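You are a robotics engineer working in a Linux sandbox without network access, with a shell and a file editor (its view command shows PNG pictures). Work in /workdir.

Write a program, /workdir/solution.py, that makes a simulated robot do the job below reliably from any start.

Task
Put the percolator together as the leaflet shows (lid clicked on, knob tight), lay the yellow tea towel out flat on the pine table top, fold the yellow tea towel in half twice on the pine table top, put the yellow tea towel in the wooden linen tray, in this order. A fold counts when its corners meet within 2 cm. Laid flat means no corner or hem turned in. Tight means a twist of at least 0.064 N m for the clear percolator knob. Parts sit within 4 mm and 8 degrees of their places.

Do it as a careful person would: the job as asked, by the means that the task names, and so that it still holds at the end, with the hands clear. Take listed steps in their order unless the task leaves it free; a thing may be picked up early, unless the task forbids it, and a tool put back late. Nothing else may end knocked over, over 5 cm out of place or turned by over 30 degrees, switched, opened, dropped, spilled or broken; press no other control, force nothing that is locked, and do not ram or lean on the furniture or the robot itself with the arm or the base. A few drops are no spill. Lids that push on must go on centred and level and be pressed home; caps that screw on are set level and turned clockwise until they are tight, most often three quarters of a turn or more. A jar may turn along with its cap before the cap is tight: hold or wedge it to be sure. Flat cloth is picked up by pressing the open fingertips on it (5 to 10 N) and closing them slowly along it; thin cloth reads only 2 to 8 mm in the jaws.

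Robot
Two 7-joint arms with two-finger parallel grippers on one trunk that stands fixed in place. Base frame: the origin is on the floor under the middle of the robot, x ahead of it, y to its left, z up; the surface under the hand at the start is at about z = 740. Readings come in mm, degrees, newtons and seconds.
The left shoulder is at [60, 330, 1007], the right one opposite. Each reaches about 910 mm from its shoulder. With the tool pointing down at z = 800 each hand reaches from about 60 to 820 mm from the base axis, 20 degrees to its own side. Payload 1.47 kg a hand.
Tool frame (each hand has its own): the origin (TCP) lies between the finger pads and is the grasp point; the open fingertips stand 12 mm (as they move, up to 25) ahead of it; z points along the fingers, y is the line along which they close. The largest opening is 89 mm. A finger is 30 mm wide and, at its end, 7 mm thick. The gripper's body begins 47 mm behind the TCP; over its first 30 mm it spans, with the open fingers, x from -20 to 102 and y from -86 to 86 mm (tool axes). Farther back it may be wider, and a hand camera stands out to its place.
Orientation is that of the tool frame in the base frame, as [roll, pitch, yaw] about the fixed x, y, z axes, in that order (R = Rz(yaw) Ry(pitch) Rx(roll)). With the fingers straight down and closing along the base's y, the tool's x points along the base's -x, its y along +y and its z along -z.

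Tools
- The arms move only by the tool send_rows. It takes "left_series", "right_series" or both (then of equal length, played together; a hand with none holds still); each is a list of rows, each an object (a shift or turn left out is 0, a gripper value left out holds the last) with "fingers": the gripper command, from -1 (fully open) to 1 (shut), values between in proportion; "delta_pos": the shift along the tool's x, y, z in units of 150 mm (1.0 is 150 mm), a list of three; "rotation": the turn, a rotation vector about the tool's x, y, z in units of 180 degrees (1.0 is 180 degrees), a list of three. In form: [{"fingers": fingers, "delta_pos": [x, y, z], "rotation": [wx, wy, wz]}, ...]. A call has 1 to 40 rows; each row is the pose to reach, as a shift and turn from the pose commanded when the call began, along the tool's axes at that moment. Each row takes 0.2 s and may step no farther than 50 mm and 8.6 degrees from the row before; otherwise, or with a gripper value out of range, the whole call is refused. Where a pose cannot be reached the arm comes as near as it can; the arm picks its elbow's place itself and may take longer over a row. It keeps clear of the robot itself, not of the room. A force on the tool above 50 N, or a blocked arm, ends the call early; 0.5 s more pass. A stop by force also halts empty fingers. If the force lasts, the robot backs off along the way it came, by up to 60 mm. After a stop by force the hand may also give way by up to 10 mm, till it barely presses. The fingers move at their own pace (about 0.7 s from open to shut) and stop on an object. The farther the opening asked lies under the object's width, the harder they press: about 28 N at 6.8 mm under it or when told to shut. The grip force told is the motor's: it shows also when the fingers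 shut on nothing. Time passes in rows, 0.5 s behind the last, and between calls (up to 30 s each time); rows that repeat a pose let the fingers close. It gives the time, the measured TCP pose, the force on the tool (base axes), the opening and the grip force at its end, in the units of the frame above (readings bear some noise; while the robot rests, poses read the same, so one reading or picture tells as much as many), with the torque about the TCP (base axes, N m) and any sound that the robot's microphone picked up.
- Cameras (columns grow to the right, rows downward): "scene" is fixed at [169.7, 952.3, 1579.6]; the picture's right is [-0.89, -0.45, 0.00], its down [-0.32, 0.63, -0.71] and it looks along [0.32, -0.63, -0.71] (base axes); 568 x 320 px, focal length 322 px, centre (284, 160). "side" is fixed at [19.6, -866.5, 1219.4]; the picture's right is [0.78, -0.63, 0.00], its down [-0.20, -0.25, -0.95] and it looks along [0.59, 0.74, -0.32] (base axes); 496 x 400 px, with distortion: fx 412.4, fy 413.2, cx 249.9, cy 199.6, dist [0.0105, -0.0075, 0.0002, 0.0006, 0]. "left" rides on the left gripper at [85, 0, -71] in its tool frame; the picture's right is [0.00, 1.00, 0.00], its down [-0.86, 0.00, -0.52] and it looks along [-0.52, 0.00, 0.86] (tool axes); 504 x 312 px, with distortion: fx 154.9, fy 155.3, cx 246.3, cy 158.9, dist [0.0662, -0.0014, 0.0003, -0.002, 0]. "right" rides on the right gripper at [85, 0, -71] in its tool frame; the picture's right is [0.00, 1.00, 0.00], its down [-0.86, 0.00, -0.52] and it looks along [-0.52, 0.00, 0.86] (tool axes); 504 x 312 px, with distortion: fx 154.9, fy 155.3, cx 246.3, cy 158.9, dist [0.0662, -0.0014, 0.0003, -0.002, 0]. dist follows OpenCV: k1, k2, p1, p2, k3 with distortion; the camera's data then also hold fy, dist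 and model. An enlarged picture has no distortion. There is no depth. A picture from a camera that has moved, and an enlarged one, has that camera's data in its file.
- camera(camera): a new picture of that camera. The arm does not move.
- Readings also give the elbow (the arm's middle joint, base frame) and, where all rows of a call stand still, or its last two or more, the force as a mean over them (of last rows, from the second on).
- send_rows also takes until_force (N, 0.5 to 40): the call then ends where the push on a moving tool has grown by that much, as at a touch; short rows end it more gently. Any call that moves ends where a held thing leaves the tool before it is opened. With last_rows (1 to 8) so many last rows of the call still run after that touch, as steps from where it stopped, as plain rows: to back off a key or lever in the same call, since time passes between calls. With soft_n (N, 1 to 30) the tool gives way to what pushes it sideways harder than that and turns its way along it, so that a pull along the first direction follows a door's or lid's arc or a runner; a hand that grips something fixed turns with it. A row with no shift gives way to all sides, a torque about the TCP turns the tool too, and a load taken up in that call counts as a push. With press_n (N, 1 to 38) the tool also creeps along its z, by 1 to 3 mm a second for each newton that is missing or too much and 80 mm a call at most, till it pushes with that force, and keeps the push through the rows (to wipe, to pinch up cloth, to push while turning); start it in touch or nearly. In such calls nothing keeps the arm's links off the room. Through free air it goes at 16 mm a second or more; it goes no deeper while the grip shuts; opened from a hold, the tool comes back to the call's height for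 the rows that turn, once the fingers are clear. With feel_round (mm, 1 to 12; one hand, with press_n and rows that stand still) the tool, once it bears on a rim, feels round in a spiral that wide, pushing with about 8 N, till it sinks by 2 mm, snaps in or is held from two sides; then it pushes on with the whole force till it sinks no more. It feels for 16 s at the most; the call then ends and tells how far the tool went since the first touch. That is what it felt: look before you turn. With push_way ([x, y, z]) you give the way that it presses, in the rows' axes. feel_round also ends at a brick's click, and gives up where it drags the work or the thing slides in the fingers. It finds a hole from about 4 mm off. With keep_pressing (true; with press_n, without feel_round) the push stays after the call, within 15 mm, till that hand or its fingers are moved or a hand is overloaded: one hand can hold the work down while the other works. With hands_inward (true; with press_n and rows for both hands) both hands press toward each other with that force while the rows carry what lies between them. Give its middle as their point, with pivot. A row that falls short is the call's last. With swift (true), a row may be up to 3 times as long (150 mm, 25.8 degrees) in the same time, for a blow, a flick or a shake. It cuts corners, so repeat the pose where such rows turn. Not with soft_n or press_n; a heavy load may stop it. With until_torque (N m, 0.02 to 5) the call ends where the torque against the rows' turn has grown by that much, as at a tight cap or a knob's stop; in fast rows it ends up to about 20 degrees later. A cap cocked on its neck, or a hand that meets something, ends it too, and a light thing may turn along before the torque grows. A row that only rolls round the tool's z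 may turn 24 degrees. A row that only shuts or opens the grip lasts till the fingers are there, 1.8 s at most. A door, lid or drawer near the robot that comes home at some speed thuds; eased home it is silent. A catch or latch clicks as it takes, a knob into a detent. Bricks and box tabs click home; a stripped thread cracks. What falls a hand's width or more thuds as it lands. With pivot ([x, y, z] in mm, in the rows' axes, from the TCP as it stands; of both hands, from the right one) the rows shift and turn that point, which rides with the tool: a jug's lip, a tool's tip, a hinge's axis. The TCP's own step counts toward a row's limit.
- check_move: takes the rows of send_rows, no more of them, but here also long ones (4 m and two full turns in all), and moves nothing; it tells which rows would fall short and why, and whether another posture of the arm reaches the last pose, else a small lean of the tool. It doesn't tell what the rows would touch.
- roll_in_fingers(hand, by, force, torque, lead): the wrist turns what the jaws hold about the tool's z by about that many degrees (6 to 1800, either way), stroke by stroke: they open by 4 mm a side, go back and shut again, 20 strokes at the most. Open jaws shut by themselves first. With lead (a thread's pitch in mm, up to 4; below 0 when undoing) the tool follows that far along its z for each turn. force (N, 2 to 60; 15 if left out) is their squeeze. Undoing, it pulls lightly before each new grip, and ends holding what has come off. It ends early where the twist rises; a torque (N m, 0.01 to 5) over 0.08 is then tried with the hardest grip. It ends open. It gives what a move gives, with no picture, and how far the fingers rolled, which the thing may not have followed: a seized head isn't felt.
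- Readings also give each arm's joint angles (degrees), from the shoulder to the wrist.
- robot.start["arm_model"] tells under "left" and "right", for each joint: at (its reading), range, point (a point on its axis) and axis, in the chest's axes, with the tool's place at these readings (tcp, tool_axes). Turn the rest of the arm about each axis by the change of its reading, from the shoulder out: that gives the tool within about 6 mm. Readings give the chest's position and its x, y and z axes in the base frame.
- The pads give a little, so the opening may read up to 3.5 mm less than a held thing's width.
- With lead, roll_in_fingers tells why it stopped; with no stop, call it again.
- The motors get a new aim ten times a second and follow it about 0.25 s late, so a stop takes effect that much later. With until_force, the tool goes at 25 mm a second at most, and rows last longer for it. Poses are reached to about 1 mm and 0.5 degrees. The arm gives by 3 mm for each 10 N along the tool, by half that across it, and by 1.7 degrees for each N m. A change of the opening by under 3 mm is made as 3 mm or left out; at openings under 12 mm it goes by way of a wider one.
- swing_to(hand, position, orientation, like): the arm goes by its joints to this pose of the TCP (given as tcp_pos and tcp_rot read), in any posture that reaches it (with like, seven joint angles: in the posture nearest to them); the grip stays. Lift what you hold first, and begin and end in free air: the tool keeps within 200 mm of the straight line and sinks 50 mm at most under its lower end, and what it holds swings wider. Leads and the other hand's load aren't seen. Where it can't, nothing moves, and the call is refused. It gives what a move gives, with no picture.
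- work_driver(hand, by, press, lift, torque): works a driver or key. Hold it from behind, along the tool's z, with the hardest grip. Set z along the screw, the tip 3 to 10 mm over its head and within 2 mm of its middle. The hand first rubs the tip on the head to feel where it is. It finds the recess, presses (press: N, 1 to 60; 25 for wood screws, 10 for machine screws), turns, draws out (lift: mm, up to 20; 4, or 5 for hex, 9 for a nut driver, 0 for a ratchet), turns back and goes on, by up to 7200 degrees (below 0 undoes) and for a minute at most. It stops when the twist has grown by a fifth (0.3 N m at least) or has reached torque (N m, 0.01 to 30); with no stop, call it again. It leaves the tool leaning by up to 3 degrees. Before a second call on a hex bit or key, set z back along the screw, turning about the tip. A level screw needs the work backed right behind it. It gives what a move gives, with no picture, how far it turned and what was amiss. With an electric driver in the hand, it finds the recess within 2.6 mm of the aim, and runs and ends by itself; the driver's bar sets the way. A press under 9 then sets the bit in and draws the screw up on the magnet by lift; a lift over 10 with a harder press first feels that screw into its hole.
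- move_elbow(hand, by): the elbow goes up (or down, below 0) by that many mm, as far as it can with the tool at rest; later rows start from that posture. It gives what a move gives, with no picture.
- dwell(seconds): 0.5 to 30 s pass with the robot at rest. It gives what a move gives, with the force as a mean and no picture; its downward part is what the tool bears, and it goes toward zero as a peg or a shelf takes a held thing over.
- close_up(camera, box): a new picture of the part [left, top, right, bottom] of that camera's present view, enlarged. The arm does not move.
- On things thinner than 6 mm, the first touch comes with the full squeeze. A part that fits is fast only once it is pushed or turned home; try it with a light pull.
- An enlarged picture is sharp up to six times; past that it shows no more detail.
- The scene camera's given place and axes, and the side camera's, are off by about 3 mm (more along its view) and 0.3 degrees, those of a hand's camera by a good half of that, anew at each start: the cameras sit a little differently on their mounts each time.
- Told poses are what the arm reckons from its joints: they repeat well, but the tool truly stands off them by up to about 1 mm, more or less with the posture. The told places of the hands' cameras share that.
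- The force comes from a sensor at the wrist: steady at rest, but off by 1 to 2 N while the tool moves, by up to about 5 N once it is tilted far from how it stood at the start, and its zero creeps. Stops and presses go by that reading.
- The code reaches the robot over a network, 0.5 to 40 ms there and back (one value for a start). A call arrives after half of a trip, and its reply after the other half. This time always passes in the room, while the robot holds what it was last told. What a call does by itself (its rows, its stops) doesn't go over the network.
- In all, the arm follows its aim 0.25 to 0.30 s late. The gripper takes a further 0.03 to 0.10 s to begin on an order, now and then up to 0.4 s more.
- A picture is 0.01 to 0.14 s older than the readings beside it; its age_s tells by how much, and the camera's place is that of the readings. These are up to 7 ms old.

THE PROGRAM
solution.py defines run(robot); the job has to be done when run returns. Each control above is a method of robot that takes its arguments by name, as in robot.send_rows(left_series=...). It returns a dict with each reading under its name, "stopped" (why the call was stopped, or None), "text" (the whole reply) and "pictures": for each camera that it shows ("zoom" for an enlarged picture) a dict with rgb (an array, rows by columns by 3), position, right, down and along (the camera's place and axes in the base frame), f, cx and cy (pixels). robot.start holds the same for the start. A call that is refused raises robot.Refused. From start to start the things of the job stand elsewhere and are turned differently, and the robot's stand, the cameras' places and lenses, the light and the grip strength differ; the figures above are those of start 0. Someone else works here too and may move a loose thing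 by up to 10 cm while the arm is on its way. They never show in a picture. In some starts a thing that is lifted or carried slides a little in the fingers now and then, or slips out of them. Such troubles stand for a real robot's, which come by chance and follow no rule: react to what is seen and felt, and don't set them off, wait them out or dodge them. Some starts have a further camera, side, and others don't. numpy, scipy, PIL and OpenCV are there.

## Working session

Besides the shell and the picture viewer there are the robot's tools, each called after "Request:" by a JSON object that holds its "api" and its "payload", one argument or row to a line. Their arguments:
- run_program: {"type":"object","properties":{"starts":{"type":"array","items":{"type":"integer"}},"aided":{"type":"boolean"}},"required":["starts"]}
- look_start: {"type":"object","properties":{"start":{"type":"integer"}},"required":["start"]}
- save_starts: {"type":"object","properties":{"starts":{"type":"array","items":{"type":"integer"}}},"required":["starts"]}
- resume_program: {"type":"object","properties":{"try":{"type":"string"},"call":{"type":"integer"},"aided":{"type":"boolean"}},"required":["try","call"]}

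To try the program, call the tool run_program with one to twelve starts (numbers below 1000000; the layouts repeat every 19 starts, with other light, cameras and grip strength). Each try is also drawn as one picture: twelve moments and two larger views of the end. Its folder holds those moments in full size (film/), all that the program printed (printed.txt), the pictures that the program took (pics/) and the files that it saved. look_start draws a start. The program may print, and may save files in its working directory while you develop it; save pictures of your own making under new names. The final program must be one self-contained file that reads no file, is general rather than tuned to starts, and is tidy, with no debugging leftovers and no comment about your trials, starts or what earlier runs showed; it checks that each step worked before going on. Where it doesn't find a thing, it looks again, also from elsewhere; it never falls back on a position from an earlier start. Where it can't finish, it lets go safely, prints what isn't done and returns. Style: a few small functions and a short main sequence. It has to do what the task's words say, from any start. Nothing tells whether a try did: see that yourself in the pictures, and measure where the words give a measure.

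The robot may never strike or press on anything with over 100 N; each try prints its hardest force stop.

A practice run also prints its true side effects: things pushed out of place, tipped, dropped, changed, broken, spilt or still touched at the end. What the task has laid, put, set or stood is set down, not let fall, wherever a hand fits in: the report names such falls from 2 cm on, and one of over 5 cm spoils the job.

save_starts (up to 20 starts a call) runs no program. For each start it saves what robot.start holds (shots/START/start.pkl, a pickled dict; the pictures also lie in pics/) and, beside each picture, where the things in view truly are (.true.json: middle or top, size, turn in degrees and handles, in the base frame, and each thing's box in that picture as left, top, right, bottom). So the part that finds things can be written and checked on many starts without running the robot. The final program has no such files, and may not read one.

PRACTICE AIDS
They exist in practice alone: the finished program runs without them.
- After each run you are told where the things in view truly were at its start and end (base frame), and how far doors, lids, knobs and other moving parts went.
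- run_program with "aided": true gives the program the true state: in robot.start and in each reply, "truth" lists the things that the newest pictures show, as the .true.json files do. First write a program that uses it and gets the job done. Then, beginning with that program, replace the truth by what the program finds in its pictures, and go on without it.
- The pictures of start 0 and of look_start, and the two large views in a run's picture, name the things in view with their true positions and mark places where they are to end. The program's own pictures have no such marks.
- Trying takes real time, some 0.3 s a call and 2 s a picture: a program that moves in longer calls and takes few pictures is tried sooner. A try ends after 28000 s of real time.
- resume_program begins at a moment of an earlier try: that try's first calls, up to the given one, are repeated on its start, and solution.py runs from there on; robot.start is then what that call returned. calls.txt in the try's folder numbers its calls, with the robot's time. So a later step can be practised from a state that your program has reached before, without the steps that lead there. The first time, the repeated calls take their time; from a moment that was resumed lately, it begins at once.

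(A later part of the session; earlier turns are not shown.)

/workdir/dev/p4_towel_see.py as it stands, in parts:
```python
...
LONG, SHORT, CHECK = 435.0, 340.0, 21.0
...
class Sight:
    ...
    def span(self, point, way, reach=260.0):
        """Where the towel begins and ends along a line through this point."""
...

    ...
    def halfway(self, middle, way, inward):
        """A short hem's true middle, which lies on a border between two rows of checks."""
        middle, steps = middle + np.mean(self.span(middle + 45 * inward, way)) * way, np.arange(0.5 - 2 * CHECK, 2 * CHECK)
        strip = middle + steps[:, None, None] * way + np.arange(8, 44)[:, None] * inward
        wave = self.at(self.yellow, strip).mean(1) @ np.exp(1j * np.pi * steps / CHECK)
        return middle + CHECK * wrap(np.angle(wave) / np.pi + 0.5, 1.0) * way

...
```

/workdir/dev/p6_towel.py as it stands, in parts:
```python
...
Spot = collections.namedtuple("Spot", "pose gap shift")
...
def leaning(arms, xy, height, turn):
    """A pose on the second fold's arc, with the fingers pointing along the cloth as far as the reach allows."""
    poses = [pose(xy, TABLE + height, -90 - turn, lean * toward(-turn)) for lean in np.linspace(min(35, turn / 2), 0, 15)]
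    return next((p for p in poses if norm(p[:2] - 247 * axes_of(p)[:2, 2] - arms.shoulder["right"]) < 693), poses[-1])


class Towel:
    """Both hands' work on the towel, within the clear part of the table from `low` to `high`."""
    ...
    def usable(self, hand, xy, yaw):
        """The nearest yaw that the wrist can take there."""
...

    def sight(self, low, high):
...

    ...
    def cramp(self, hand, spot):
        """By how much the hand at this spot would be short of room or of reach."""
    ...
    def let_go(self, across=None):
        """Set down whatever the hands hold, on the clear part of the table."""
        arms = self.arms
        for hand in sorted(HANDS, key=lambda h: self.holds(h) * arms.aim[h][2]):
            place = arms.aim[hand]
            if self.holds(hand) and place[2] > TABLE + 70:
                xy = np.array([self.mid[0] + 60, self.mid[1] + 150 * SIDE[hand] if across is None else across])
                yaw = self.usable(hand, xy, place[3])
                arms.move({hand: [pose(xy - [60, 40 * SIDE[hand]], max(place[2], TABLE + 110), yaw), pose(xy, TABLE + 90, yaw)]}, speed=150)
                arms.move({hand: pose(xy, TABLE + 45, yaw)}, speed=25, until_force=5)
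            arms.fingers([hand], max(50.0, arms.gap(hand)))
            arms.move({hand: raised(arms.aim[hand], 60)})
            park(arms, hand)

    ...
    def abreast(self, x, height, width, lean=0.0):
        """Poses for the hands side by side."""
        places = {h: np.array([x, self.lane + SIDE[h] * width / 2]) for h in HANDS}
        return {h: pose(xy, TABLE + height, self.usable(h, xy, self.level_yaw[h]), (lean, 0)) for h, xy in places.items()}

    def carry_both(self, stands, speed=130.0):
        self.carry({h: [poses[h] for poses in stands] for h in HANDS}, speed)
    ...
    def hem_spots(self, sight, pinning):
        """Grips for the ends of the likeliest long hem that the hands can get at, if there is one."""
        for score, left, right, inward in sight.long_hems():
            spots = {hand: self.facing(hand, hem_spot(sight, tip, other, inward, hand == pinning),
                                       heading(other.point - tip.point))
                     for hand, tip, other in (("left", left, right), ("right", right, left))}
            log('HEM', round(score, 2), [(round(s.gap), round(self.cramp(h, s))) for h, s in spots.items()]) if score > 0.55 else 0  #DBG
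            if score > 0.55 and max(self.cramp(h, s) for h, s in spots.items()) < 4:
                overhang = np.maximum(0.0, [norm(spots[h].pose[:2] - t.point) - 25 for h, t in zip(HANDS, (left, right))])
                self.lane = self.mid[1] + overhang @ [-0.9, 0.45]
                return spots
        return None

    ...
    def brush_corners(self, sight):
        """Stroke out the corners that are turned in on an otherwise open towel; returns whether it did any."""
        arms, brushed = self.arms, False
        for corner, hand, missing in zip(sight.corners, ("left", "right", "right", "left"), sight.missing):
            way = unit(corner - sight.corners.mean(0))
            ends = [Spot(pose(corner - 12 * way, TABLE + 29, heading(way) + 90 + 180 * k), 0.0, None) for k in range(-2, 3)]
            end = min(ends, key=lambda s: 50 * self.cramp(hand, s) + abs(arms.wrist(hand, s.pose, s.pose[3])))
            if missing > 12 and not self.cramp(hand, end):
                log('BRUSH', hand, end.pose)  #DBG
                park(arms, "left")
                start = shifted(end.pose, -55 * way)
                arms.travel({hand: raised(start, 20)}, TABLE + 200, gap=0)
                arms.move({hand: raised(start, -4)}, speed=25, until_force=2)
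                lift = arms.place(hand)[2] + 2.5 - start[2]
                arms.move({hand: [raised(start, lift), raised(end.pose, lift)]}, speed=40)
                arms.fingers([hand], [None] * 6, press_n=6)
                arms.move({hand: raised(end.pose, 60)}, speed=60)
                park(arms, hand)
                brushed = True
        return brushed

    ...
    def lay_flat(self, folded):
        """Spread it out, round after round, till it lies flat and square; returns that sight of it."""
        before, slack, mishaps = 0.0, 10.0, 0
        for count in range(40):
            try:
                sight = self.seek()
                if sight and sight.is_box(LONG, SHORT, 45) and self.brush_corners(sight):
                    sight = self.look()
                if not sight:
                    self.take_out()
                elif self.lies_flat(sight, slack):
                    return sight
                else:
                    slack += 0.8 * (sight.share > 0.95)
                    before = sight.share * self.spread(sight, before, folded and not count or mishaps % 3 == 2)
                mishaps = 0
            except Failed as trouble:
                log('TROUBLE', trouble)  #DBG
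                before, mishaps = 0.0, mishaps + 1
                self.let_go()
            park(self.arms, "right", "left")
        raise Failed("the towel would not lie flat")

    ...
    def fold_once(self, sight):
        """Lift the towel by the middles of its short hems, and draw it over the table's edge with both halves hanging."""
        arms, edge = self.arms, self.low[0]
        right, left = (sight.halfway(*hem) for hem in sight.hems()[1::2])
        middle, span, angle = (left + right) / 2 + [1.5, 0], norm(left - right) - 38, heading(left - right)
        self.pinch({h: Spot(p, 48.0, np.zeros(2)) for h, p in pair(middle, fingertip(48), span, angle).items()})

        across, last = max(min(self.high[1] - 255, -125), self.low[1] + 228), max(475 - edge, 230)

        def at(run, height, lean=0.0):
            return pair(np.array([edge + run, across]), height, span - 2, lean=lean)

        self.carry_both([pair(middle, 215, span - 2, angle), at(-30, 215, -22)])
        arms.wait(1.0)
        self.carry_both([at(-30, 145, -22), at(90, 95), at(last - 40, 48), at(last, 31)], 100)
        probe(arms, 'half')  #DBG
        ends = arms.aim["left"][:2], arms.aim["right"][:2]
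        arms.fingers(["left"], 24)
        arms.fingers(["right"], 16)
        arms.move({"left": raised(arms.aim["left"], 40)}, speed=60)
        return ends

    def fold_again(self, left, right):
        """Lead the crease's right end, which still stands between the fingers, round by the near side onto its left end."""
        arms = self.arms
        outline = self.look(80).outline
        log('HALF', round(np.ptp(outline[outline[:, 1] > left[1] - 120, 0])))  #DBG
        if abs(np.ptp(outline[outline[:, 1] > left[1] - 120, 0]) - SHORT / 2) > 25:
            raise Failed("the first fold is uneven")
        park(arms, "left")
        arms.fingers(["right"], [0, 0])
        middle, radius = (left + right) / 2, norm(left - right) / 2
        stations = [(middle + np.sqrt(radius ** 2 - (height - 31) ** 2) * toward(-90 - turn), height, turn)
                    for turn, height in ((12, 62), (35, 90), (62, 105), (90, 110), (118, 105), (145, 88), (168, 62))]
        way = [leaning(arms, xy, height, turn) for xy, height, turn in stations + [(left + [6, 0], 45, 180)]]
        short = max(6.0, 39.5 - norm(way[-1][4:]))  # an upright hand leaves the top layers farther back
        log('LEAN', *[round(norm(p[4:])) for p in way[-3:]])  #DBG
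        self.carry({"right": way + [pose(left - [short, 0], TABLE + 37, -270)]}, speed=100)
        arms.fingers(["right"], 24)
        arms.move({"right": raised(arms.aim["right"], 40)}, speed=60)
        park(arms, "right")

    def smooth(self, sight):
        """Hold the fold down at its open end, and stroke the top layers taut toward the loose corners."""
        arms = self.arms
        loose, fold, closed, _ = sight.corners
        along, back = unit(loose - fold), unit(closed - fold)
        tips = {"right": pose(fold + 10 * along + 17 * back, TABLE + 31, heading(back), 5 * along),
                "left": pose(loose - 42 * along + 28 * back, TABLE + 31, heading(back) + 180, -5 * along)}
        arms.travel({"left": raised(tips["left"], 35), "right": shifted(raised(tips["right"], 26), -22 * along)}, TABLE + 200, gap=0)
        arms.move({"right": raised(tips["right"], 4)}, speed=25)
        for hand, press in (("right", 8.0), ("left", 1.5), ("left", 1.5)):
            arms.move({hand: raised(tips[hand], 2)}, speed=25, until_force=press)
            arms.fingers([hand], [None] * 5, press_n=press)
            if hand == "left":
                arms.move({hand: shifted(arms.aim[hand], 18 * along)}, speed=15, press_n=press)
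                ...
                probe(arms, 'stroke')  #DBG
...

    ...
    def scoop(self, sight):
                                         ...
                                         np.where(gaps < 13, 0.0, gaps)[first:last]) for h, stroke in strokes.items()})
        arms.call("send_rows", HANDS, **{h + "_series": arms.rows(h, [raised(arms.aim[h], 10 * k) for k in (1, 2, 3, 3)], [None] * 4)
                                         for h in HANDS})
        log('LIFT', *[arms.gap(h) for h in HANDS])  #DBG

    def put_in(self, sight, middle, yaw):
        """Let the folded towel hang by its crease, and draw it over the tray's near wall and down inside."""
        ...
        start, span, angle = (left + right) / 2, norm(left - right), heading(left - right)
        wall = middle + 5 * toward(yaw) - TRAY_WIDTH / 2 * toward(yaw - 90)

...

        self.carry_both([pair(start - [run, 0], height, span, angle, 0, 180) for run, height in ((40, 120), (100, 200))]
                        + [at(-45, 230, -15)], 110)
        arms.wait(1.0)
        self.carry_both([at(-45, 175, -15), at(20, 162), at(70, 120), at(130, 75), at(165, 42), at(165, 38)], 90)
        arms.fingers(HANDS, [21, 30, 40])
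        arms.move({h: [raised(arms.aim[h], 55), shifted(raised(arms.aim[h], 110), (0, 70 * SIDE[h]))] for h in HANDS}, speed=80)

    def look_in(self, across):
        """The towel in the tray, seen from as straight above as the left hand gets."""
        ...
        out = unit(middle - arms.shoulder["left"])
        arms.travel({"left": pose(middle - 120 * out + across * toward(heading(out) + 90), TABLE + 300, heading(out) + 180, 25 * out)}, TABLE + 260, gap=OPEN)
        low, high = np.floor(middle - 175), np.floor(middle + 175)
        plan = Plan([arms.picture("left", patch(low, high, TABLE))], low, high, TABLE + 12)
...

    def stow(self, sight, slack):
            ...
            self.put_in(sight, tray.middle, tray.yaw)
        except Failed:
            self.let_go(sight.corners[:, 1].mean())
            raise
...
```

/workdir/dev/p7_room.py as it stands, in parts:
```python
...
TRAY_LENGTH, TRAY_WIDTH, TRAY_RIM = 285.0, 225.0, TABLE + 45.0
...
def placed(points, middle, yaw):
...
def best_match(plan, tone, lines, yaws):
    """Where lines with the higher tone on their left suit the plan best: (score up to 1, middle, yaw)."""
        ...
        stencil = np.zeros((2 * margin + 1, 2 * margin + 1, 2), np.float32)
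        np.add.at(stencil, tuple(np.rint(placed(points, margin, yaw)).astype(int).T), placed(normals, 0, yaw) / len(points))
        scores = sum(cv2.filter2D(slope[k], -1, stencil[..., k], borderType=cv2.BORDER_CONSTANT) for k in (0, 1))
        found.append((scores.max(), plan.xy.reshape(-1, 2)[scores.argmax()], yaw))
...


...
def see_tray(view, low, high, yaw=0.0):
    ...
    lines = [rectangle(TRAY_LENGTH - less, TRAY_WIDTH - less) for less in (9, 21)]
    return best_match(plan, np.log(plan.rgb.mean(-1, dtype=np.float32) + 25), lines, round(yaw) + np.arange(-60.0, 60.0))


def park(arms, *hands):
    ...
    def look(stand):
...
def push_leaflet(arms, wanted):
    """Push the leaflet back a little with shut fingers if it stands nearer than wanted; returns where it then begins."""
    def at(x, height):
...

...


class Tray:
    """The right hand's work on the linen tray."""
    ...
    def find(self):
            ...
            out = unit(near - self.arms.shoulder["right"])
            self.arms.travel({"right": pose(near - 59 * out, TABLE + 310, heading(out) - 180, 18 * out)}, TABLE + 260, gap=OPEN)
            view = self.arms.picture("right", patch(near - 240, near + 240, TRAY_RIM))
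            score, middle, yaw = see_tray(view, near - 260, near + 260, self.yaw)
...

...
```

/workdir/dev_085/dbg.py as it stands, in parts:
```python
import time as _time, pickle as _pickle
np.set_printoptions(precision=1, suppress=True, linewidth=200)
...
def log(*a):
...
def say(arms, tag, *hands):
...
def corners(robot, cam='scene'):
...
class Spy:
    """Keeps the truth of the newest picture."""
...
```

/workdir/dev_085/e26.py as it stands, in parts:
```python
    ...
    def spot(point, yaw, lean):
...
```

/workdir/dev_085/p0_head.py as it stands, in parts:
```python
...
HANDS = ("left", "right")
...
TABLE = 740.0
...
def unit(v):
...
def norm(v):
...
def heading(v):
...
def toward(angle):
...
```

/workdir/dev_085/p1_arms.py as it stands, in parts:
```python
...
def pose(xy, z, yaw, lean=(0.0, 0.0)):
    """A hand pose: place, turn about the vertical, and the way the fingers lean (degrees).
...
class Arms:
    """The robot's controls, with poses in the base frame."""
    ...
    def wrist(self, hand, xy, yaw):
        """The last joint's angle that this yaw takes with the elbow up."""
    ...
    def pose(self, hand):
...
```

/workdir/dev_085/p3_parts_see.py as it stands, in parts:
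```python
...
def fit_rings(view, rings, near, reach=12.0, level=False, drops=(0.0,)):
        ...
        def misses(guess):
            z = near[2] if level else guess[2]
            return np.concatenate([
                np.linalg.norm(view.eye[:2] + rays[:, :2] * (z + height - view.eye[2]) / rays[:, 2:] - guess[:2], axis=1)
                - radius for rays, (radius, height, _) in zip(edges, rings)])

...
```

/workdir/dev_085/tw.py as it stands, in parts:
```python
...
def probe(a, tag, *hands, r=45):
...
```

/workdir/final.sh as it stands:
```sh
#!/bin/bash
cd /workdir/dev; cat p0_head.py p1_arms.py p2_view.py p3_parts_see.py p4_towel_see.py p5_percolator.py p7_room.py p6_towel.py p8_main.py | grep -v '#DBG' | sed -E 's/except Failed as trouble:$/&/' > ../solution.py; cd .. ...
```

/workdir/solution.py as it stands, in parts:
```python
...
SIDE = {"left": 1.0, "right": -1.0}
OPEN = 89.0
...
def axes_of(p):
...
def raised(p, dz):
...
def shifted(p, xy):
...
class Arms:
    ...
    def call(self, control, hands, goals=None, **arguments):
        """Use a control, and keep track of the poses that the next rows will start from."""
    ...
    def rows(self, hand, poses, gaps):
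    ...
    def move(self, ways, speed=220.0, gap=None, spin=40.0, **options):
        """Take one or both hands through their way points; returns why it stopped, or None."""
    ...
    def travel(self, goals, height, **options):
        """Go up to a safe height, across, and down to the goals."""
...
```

```bash
cd /workdir/dev && python3 - <<'E'
import re
def sub(f, a, b):
    s=open(f).read(); assert s.count(a)==1, (f, a, s.count(a)); open(f,'w').write(s.replace(a,b))
for f in ('p5_percolator.py','p6_towel.py','p8_main.py'):
    s=open(f).read()
    s=re.sub(r"except Failed as trouble:\n(\s+)log\('TROUBLE', trouble\)  #DBG", r"except Failed:\n\1log('TROUBLE', _sys.exc_info()[1])  #DBG", s)
    open(f,'w').write(s)
sub('dbg.py','import time as _time,','import sys as _sys, time as _time,')
f='p6_towel.py'
sub(f,'''        for corner, hand, missing in zip(sight.corners, ("left", "right", "right", "left"), sight.missing):
            way = unit(corner - sight.corners.mean(0))
            ends = [Spot(pose(corner - 12 * way, TABLE + 29, heading(way) + 90 + 180 * k), 0.0, None) for k in range(-2, 3)]
            end = min(ends, key=lambda s: 50 * self.cramp(hand, s) + abs(arms.wrist(hand, s.pose, s.pose[3])))
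            if missing > 12 and not self.cramp(hand, end):
''','''
        def strain(hand, spot):
            return (50 * self.cramp(hand, spot) + abs(arms.wrist(hand, spot.pose, spot.pose[3]))
                    + norm(spot.pose[:2] - arms.shoulder[hand]))

        for corner in sight.corners[sight.missing > 12]:
            way = unit(corner - sight.corners.mean(0))
            ends = [Spot(pose(corner - 12 * way, TABLE + 29, heading(way) + 90 + 180 * k), 0.0, None)
                    for k in range(-2, 3)]
            hand, end = min(itertools.product(HANDS, ends), key=lambda choice: strain(*choice))
            log('   brush?', hand, end.pose, round(self.cramp(hand, end)))  #DBG
            if self.cramp(hand, end) < 6:
''')
sub(f,'wall = middle + 5 * toward(yaw) - TRAY_WIDTH','wall = middle - 4 * toward(yaw) - TRAY_WIDTH')
sub(f,'[at(-45, 230, -15)], 110)','[at(-52, 230, -22)], 110)')
sub(f,'self.carry_both([at(-45, 175, -15), at(20, 162), at(70, 120), at(130, 75), at(165, 42), at(165, 38)], 90)','self.carry_both([at(-52, 172, -22), at(20, 162), at(70, 120), at(130, 75), at(165, 42), at(165, 38)], 90)')
E
cat > e54.py <<'E'
def run(robot):
    robot = Spy(robot); a = Arms(robot); a.camera_shift['left'] = np.array([0.2, 0.3, -1.5])
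    tray = Tray.__new__(Tray); tray.arms, tray.middle, tray.yaw = a, np.array([408., -275.1]), 89.0
    tw = Towel(a, tray, (214, -340), (604, 264))
    s = tw.look(); park(a, 'left')
    w = a.wait
    def wait(t): w(t); probe(a, 'out', *HANDS, r=60); say(a, 'out')
    a.wait = wait
    tw.put_in(s, tray.middle, tray.yaw)
    probe(a, 'in')
E
cd ..; ./mk.sh p5_percolator.py p7_room.py p6_towel.py tw.py p8_main.py e54.py; grep -v '#DBG' dev/p*.py | awk -F: '{l=$0; sub(/^[^:]*:/,"",l); if (length(l)>120) print $1, length(l), substr(l,1,90)}'
```

```text
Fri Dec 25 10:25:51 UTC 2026
dev/p3_parts_see.py 121                 np.linalg.norm(view.eye[:2] + rays[:, :2] * (z + height - view.eye[2]) / r
dev/p4_towel_see.py 123         middle, steps = middle + np.mean(self.span(middle + 45 * inward, way)) * way, np.a
dev/p6_towel.py 122     poses = [pose(xy, TABLE + height, -90 - turn, lean * toward(-turn)) for lean in np.lin
dev/p6_towel.py 140                 arms.move({hand: [pose(xy - [60, 40 * SIDE[hand]], max(place[2], TABLE + 1
dev/p6_towel.py 122         return {h: pose(xy, TABLE + height, self.usable(h, xy, self.level_yaw[h]), (lean, 
dev/p6_towel.py 122                 overhang = np.maximum(0.0, [norm(spots[h].pose[:2] - t.point) - 25 for h, 
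dev/p6_towel.py 122         """Lift the towel by the middles of its short hems, and draw it over the table's e
dev/p6_towel.py 124         """Lead the crease's right end, which still stands between the fingers, round by t
dev/p6_towel.py 133         arms.travel({"left": raised(tips["left"], 35), "right": shifted(raised(tips["right
dev/p6_towel.py 133         arms.call("send_rows", HANDS, **{h + "_series": arms.rows(h, [raised(arms.aim[h], 
dev/p6_towel.py 128         arms.move({h: [raised(arms.aim[h], 55), shifted(raised(arms.aim[h], 110), (0, 70 *
dev/p6_towel.py 158         arms.travel({"left": pose(middle - 120 * out + across * toward(heading(out) + 90),
dev/p7_room.py 124         np.add.at(stencil, tuple(np.rint(placed(points, margin, yaw)).astype(int).T), plac
dev/p7_room.py 121     return best_match(plan, np.log(plan.rgb.mean(-1, dtype=np.float32) + 25), lines, round
dev/p7_room.py 121     """Push the leaflet back a little with shut fingers if it stands nearer than wanted; r
dev/p7_room.py 128             self.arms.travel({"right": pose(near - 59 * out, TABLE + 310, heading(out) - 1
```

Request:
{"api": "resume_program", "payload": {
  "try": "086_start39",
  "call": 318,
  "aided": true
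}}

```text
start 39: the program ran to its end; ended at 632 s after 31 calls; force stops 0; side effects: linen box was pushed out of place; picture: runs/089_start39/film.png
truly, at the start (base frame, mm): percolator pot middle [595.0, 433.0, 802.0], turned -15.0 degrees; pump stem middle [396.0, 312.0, 808.0], turned -94.0 degrees; grounds basket middle [398.0, 405.0, 764.0], turned -94.0 degrees; spreader plate middle [287.0, 333.0, 750.0], turned -94.0 degrees; percolator lid middle [298.0, 458.0, 756.0], turned -94.0 degrees; clear percolator knob middle [407.0, 493.0, 758.0], turned -94.0 degrees; yellow tea towel middle [445.0, 68.0, 768.0], its own corners [[354.0, 24.0, 741.0], [444.0, 117.0, 741.0], [386.0, 158.0, 741.0], [504.0, -56.0, 741.0]], 21% lying open; pine table top top [620.0, 98.0, 740.0], turned 90.0 degrees; linen box top [448.0, -255.0, 746.0], turned -82.0 degrees; percolator leaflet middle [660.0, 111.0, 873.0], turned -95.0 degrees; wooden linen tray middle [448.0, -255.0, 762.0], turned -82.0 degrees; draining tray middle [343.0, 405.0, 746.0], turned -94.0 degrees
truly, at the end (base frame, mm): percolator pot middle [595.0, 433.0, 802.0], turned -15.0 degrees; pump stem middle [396.0, 312.0, 808.0], turned -94.0 degrees; grounds basket middle [398.0, 405.0, 764.0], turned -94.0 degrees; spreader plate middle [287.0, 333.0, 750.0], turned -94.0 degrees; percolator lid middle [298.0, 458.0, 756.0], turned -94.0 degrees; clear percolator knob middle [407.0, 493.0, 758.0], turned -94.0 degrees; yellow tea towel middle [410.0, -275.0, 749.0], its own corners [[334.0, -168.0, 754.0], [336.0, -167.0, 753.0], [333.0, -170.0, 747.0], [332.0, -172.0, 755.0]], 26% lying open; pine table top top [620.0, 98.0, 740.0], turned 90.0 degrees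; linen box top [409.0, -276.0, 746.0], turned 0.0 degrees; wooden linen tray middle [409.0, -276.0, 762.0], turned 0.0 degrees; nutmeg tin middle [465.0, -635.0, 778.0], turned -84.0 degrees; ginger tin middle [385.0, -635.0, 778.0], turned -95.0 degrees; moving label middle [605.0, -615.0, 815.0], turned -90.0 degrees; label feeder middle [631.0, -615.0, 777.0], turned -90.0 degrees; oregano tin middle [470.0, -730.0, 778.0], turned -93.0 degrees; paprika tin middle [390.0, -730.0, 778.0], turned -86.0 degrees
```

```bash
cd /workdir; cut -c1-260 runs/089_start39/log.txt; cd dev; python3 - <<'E'
def sub(f, a, b):
    s=open(f).read(); assert s.count(a)==1, (f, a, s.count(a)); open(f,'w').write(s.replace(a,b))
sub('p3_parts_see.py','''            return np.concatenate([
                np.linalg.norm(view.eye[:2] + rays[:, :2] * (z + height - view.eye[2]) / rays[:, 2:] - guess[:2], axis=1)
                - radius for rays, (radius, height, _) in zip(edges, rings)])''','''            off = view.eye - [guess[0], guess[1], z]
            return np.concatenate([np.hypot(*(off[:2] + rays[:, :2] * (height - off[2]) / rays[:, 2:]).T) - radius
                                   for rays, (radius, height, _) in zip(edges, rings)])''')
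sub('p4_towel_see.py','''        middle, steps = middle + np.mean(self.span(middle + 45 * inward, way)) * way, np.arange(0.5 - 2 * CHECK, 2 * CHECK)
''','''        middle = middle + np.mean(self.span(middle + 45 * inward, way)) * way
        steps = np.arange(0.5 - 2 * CHECK, 2 * CHECK)
''')
f='p6_towel.py'
sub(f,'''    poses = [pose(xy, TABLE + height, -90 - turn, lean * toward(-turn)) for lean in np.linspace(min(35, turn / 2), 0, 15)]
    return next((p for p in poses if norm(p[:2] - 247 * axes_of(p)[:2, 2] - arms.shoulder["right"]) < 693), poses[-1])
''','''    for lean in np.linspace(min(35, turn / 2), 0, 15):
        place = pose(xy, TABLE + height, -90 - turn, lean * toward(-turn))
        if norm(xy - 247 * axes_of(place)[:2, 2] - arms.shoulder["right"]) < 693:
            break
    return place
''')
sub(f,'''                arms.move({hand: [pose(xy - [60, 40 * SIDE[hand]], max(place[2], TABLE + 110), yaw), pose(xy, TABLE + 90, yaw)]}, speed=150)
''','''                before = pose(xy - [60, 40 * SIDE[hand]], max(place[2], TABLE + 110), yaw)
                arms.move({hand: [before, pose(xy, TABLE + 90, yaw)]}, speed=150)
''')
sub(f,'''        return {h: pose(xy, TABLE + height, self.usable(h, xy, self.level_yaw[h]), (lean, 0)) for h, xy in places.items()}
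''','''        return {h: pose(xy, TABLE + height, self.usable(h, xy, self.level_yaw[h]), (lean, 0))
                for h, xy in places.items()}
''')
sub(f,'''                overhang = np.maximum(0.0, [norm(spots[h].pose[:2] - t.point) - 25 for h, t in zip(HANDS, (left, right))])
                self.lane = self.mid[1] + overhang @ [-0.9, 0.45]
''','''                overhang = [norm(spots[h].pose[:2] - tip.point) - 25 for h, tip in zip(HANDS, (left, right))]
                self.lane = self.mid[1] + np.maximum(0.0, overhang) @ [-0.9, 0.45]
''')
sub(f,'''"""Lift the towel by the middles of its short hems, and draw it over the table's edge with both halves hanging."""''','''"""Lift the towel by the middles of its short hems, so that it hangs double, and lay it down so."""''')
sub(f,'''"""Lead the crease's right end, which still stands between the fingers, round by the near side onto its left end."""''','''"""Lead the crease's right end, which is still between the fingers, in an arc onto its left end."""''')
sub(f,'''        arms.travel({"left": raised(tips["left"], 35), "right": shifted(raised(tips["right"], 26), -22 * along)}, TABLE + 200, gap=0)
''','''        arms.travel({"left": raised(tips["left"], 35), "right": shifted(raised(tips["right"], 26), -22 * along)},
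                    TABLE + 200, gap=0)
''')
sub(f,'''        arms.call("send_rows", HANDS, **{h + "_series": arms.rows(h, [raised(arms.aim[h], 10 * k) for k in (1, 2, 3, 3)], [None] * 4)
                                         for h in HANDS})
''','''        arms.call("send_rows", HANDS, **{
            h + "_series": arms.rows(h, [raised(arms.aim[h], dz) for dz in (10, 20, 30, 30)], [None] * 4)
            for h in HANDS})
''')
sub(f,'''        arms.move({h: [raised(arms.aim[h], 55), shifted(raised(arms.aim[h], 110), (0, 70 * SIDE[h]))] for h in HANDS}, speed=80)
''','''        arms.move({h: [raised(arms.aim[h], 55), shifted(raised(arms.aim[h], 110), (0, 70 * SIDE[h]))] for h in HANDS},
                  speed=80)
''')
sub(f,'''        arms.travel({"left": pose(middle - 120 * out + across * toward(heading(out) + 90), TABLE + 300, heading(out) + 180, 25 * out)}, TABLE + 260, gap=OPEN)
''','''        stand = middle - 120 * out + across * toward(heading(out) + 90)
        arms.travel({"left": pose(stand, TABLE + 300, heading(out) + 180, 25 * out)}, TABLE + 260, gap=OPEN)
''')
f='p7_room.py'
sub(f,'''        np.add.at(stencil, tuple(np.rint(placed(points, margin, yaw)).astype(int).T), placed(normals, 0, yaw) / len(points))
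''','''        cells = np.rint(placed(points, margin, yaw)).astype(int)
        np.add.at(stencil, tuple(cells.T), placed(normals, 0, yaw) / len(points))
''')
sub(f,'''    return best_match(plan, np.log(plan.rgb.mean(-1, dtype=np.float32) + 25), lines, round(yaw) + np.arange(-60.0, 60.0))
''','''    tone = np.log(plan.rgb.mean(-1, dtype=np.float32) + 25)
    return best_match(plan, tone, lines, round(yaw) + np.arange(-60.0, 60.0))
''')
sub(f,'''"""Push the leaflet back a little with shut fingers if it stands nearer than wanted; returns where it then begins."""''','''"""Push the leaflet back a little if it stands nearer than wanted; returns where it then begins."""''')
sub(f,'''            self.arms.travel({"right": pose(near - 59 * out, TABLE + 310, heading(out) - 180, 18 * out)}, TABLE + 260, gap=OPEN)
''','''            stand = pose(near - 59 * out, TABLE + 310, heading(out) - 180, 18 * out)
            self.arms.travel({"right": stand}, TABLE + 260, gap=OPEN)
''')
E
cat > cap.py <<'E'

_call = Arms.call
def _capped(self, *a, **k):
    if getattr(self, 'now', {}).get('t', 0) > 2400: log('TROUBLE time cap reached'); raise SystemExit
    return _call(self, *a, **k)
Arms.call = _capped
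E
cd ..; grep -v '#DBG' dev/p*.py | awk -F: '{l=$0; sub(/^[^:]*:/,"",l); if (length(l)>120) print $1, length(l), substr(l,1,90)}'; ./final.sh; python3 -m pyflakes solution.py 2>&1 | head; ./mk.sh p5_percolator.py p7_room.py p6_towel.py tw.py p8_main.py cap.py
```

```text
[    5]    true [[327, 115, 746], [328, 113, 744], [326, 113, 741], [322, 110, 746]] open 0.27 top 758.0
[    5] LOOK1  area 0.256 hems []
[   60] LIFT 9.9 5.3
[   85] P out      <31> 205,-167,836  210,-172,834  233,-173,829  204,-169,838  | l 245,-190,969 g9.9 F-0 T-0.13,0.03 r 241,-360,972 g5.3 F0 T-0.05,-0.17
[   88] out t 622.2 l [ 245.7 -190.5  969.3  269.4  -21.9    0.6] F [ 0.2 -1.  -0.2] gap 9.9 25.1 q [ 40  27  29  85   7  80 155] 
[   88] out t 622.2 r [ 241.9 -360.8  972.  -271.3  -21.9    0.3] F [-0.7  2.5  0.1] gap 5.3 27.9 q [ 16 -41 -18 148 -10  94  97] 
[  127] P in       <8> 334,-168,754  336,-167,753  333,-170,747  332,-172,755  |
1502 solution.py
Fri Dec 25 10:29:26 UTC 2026
python3.13: No module named pyflakes
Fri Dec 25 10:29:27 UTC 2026
```

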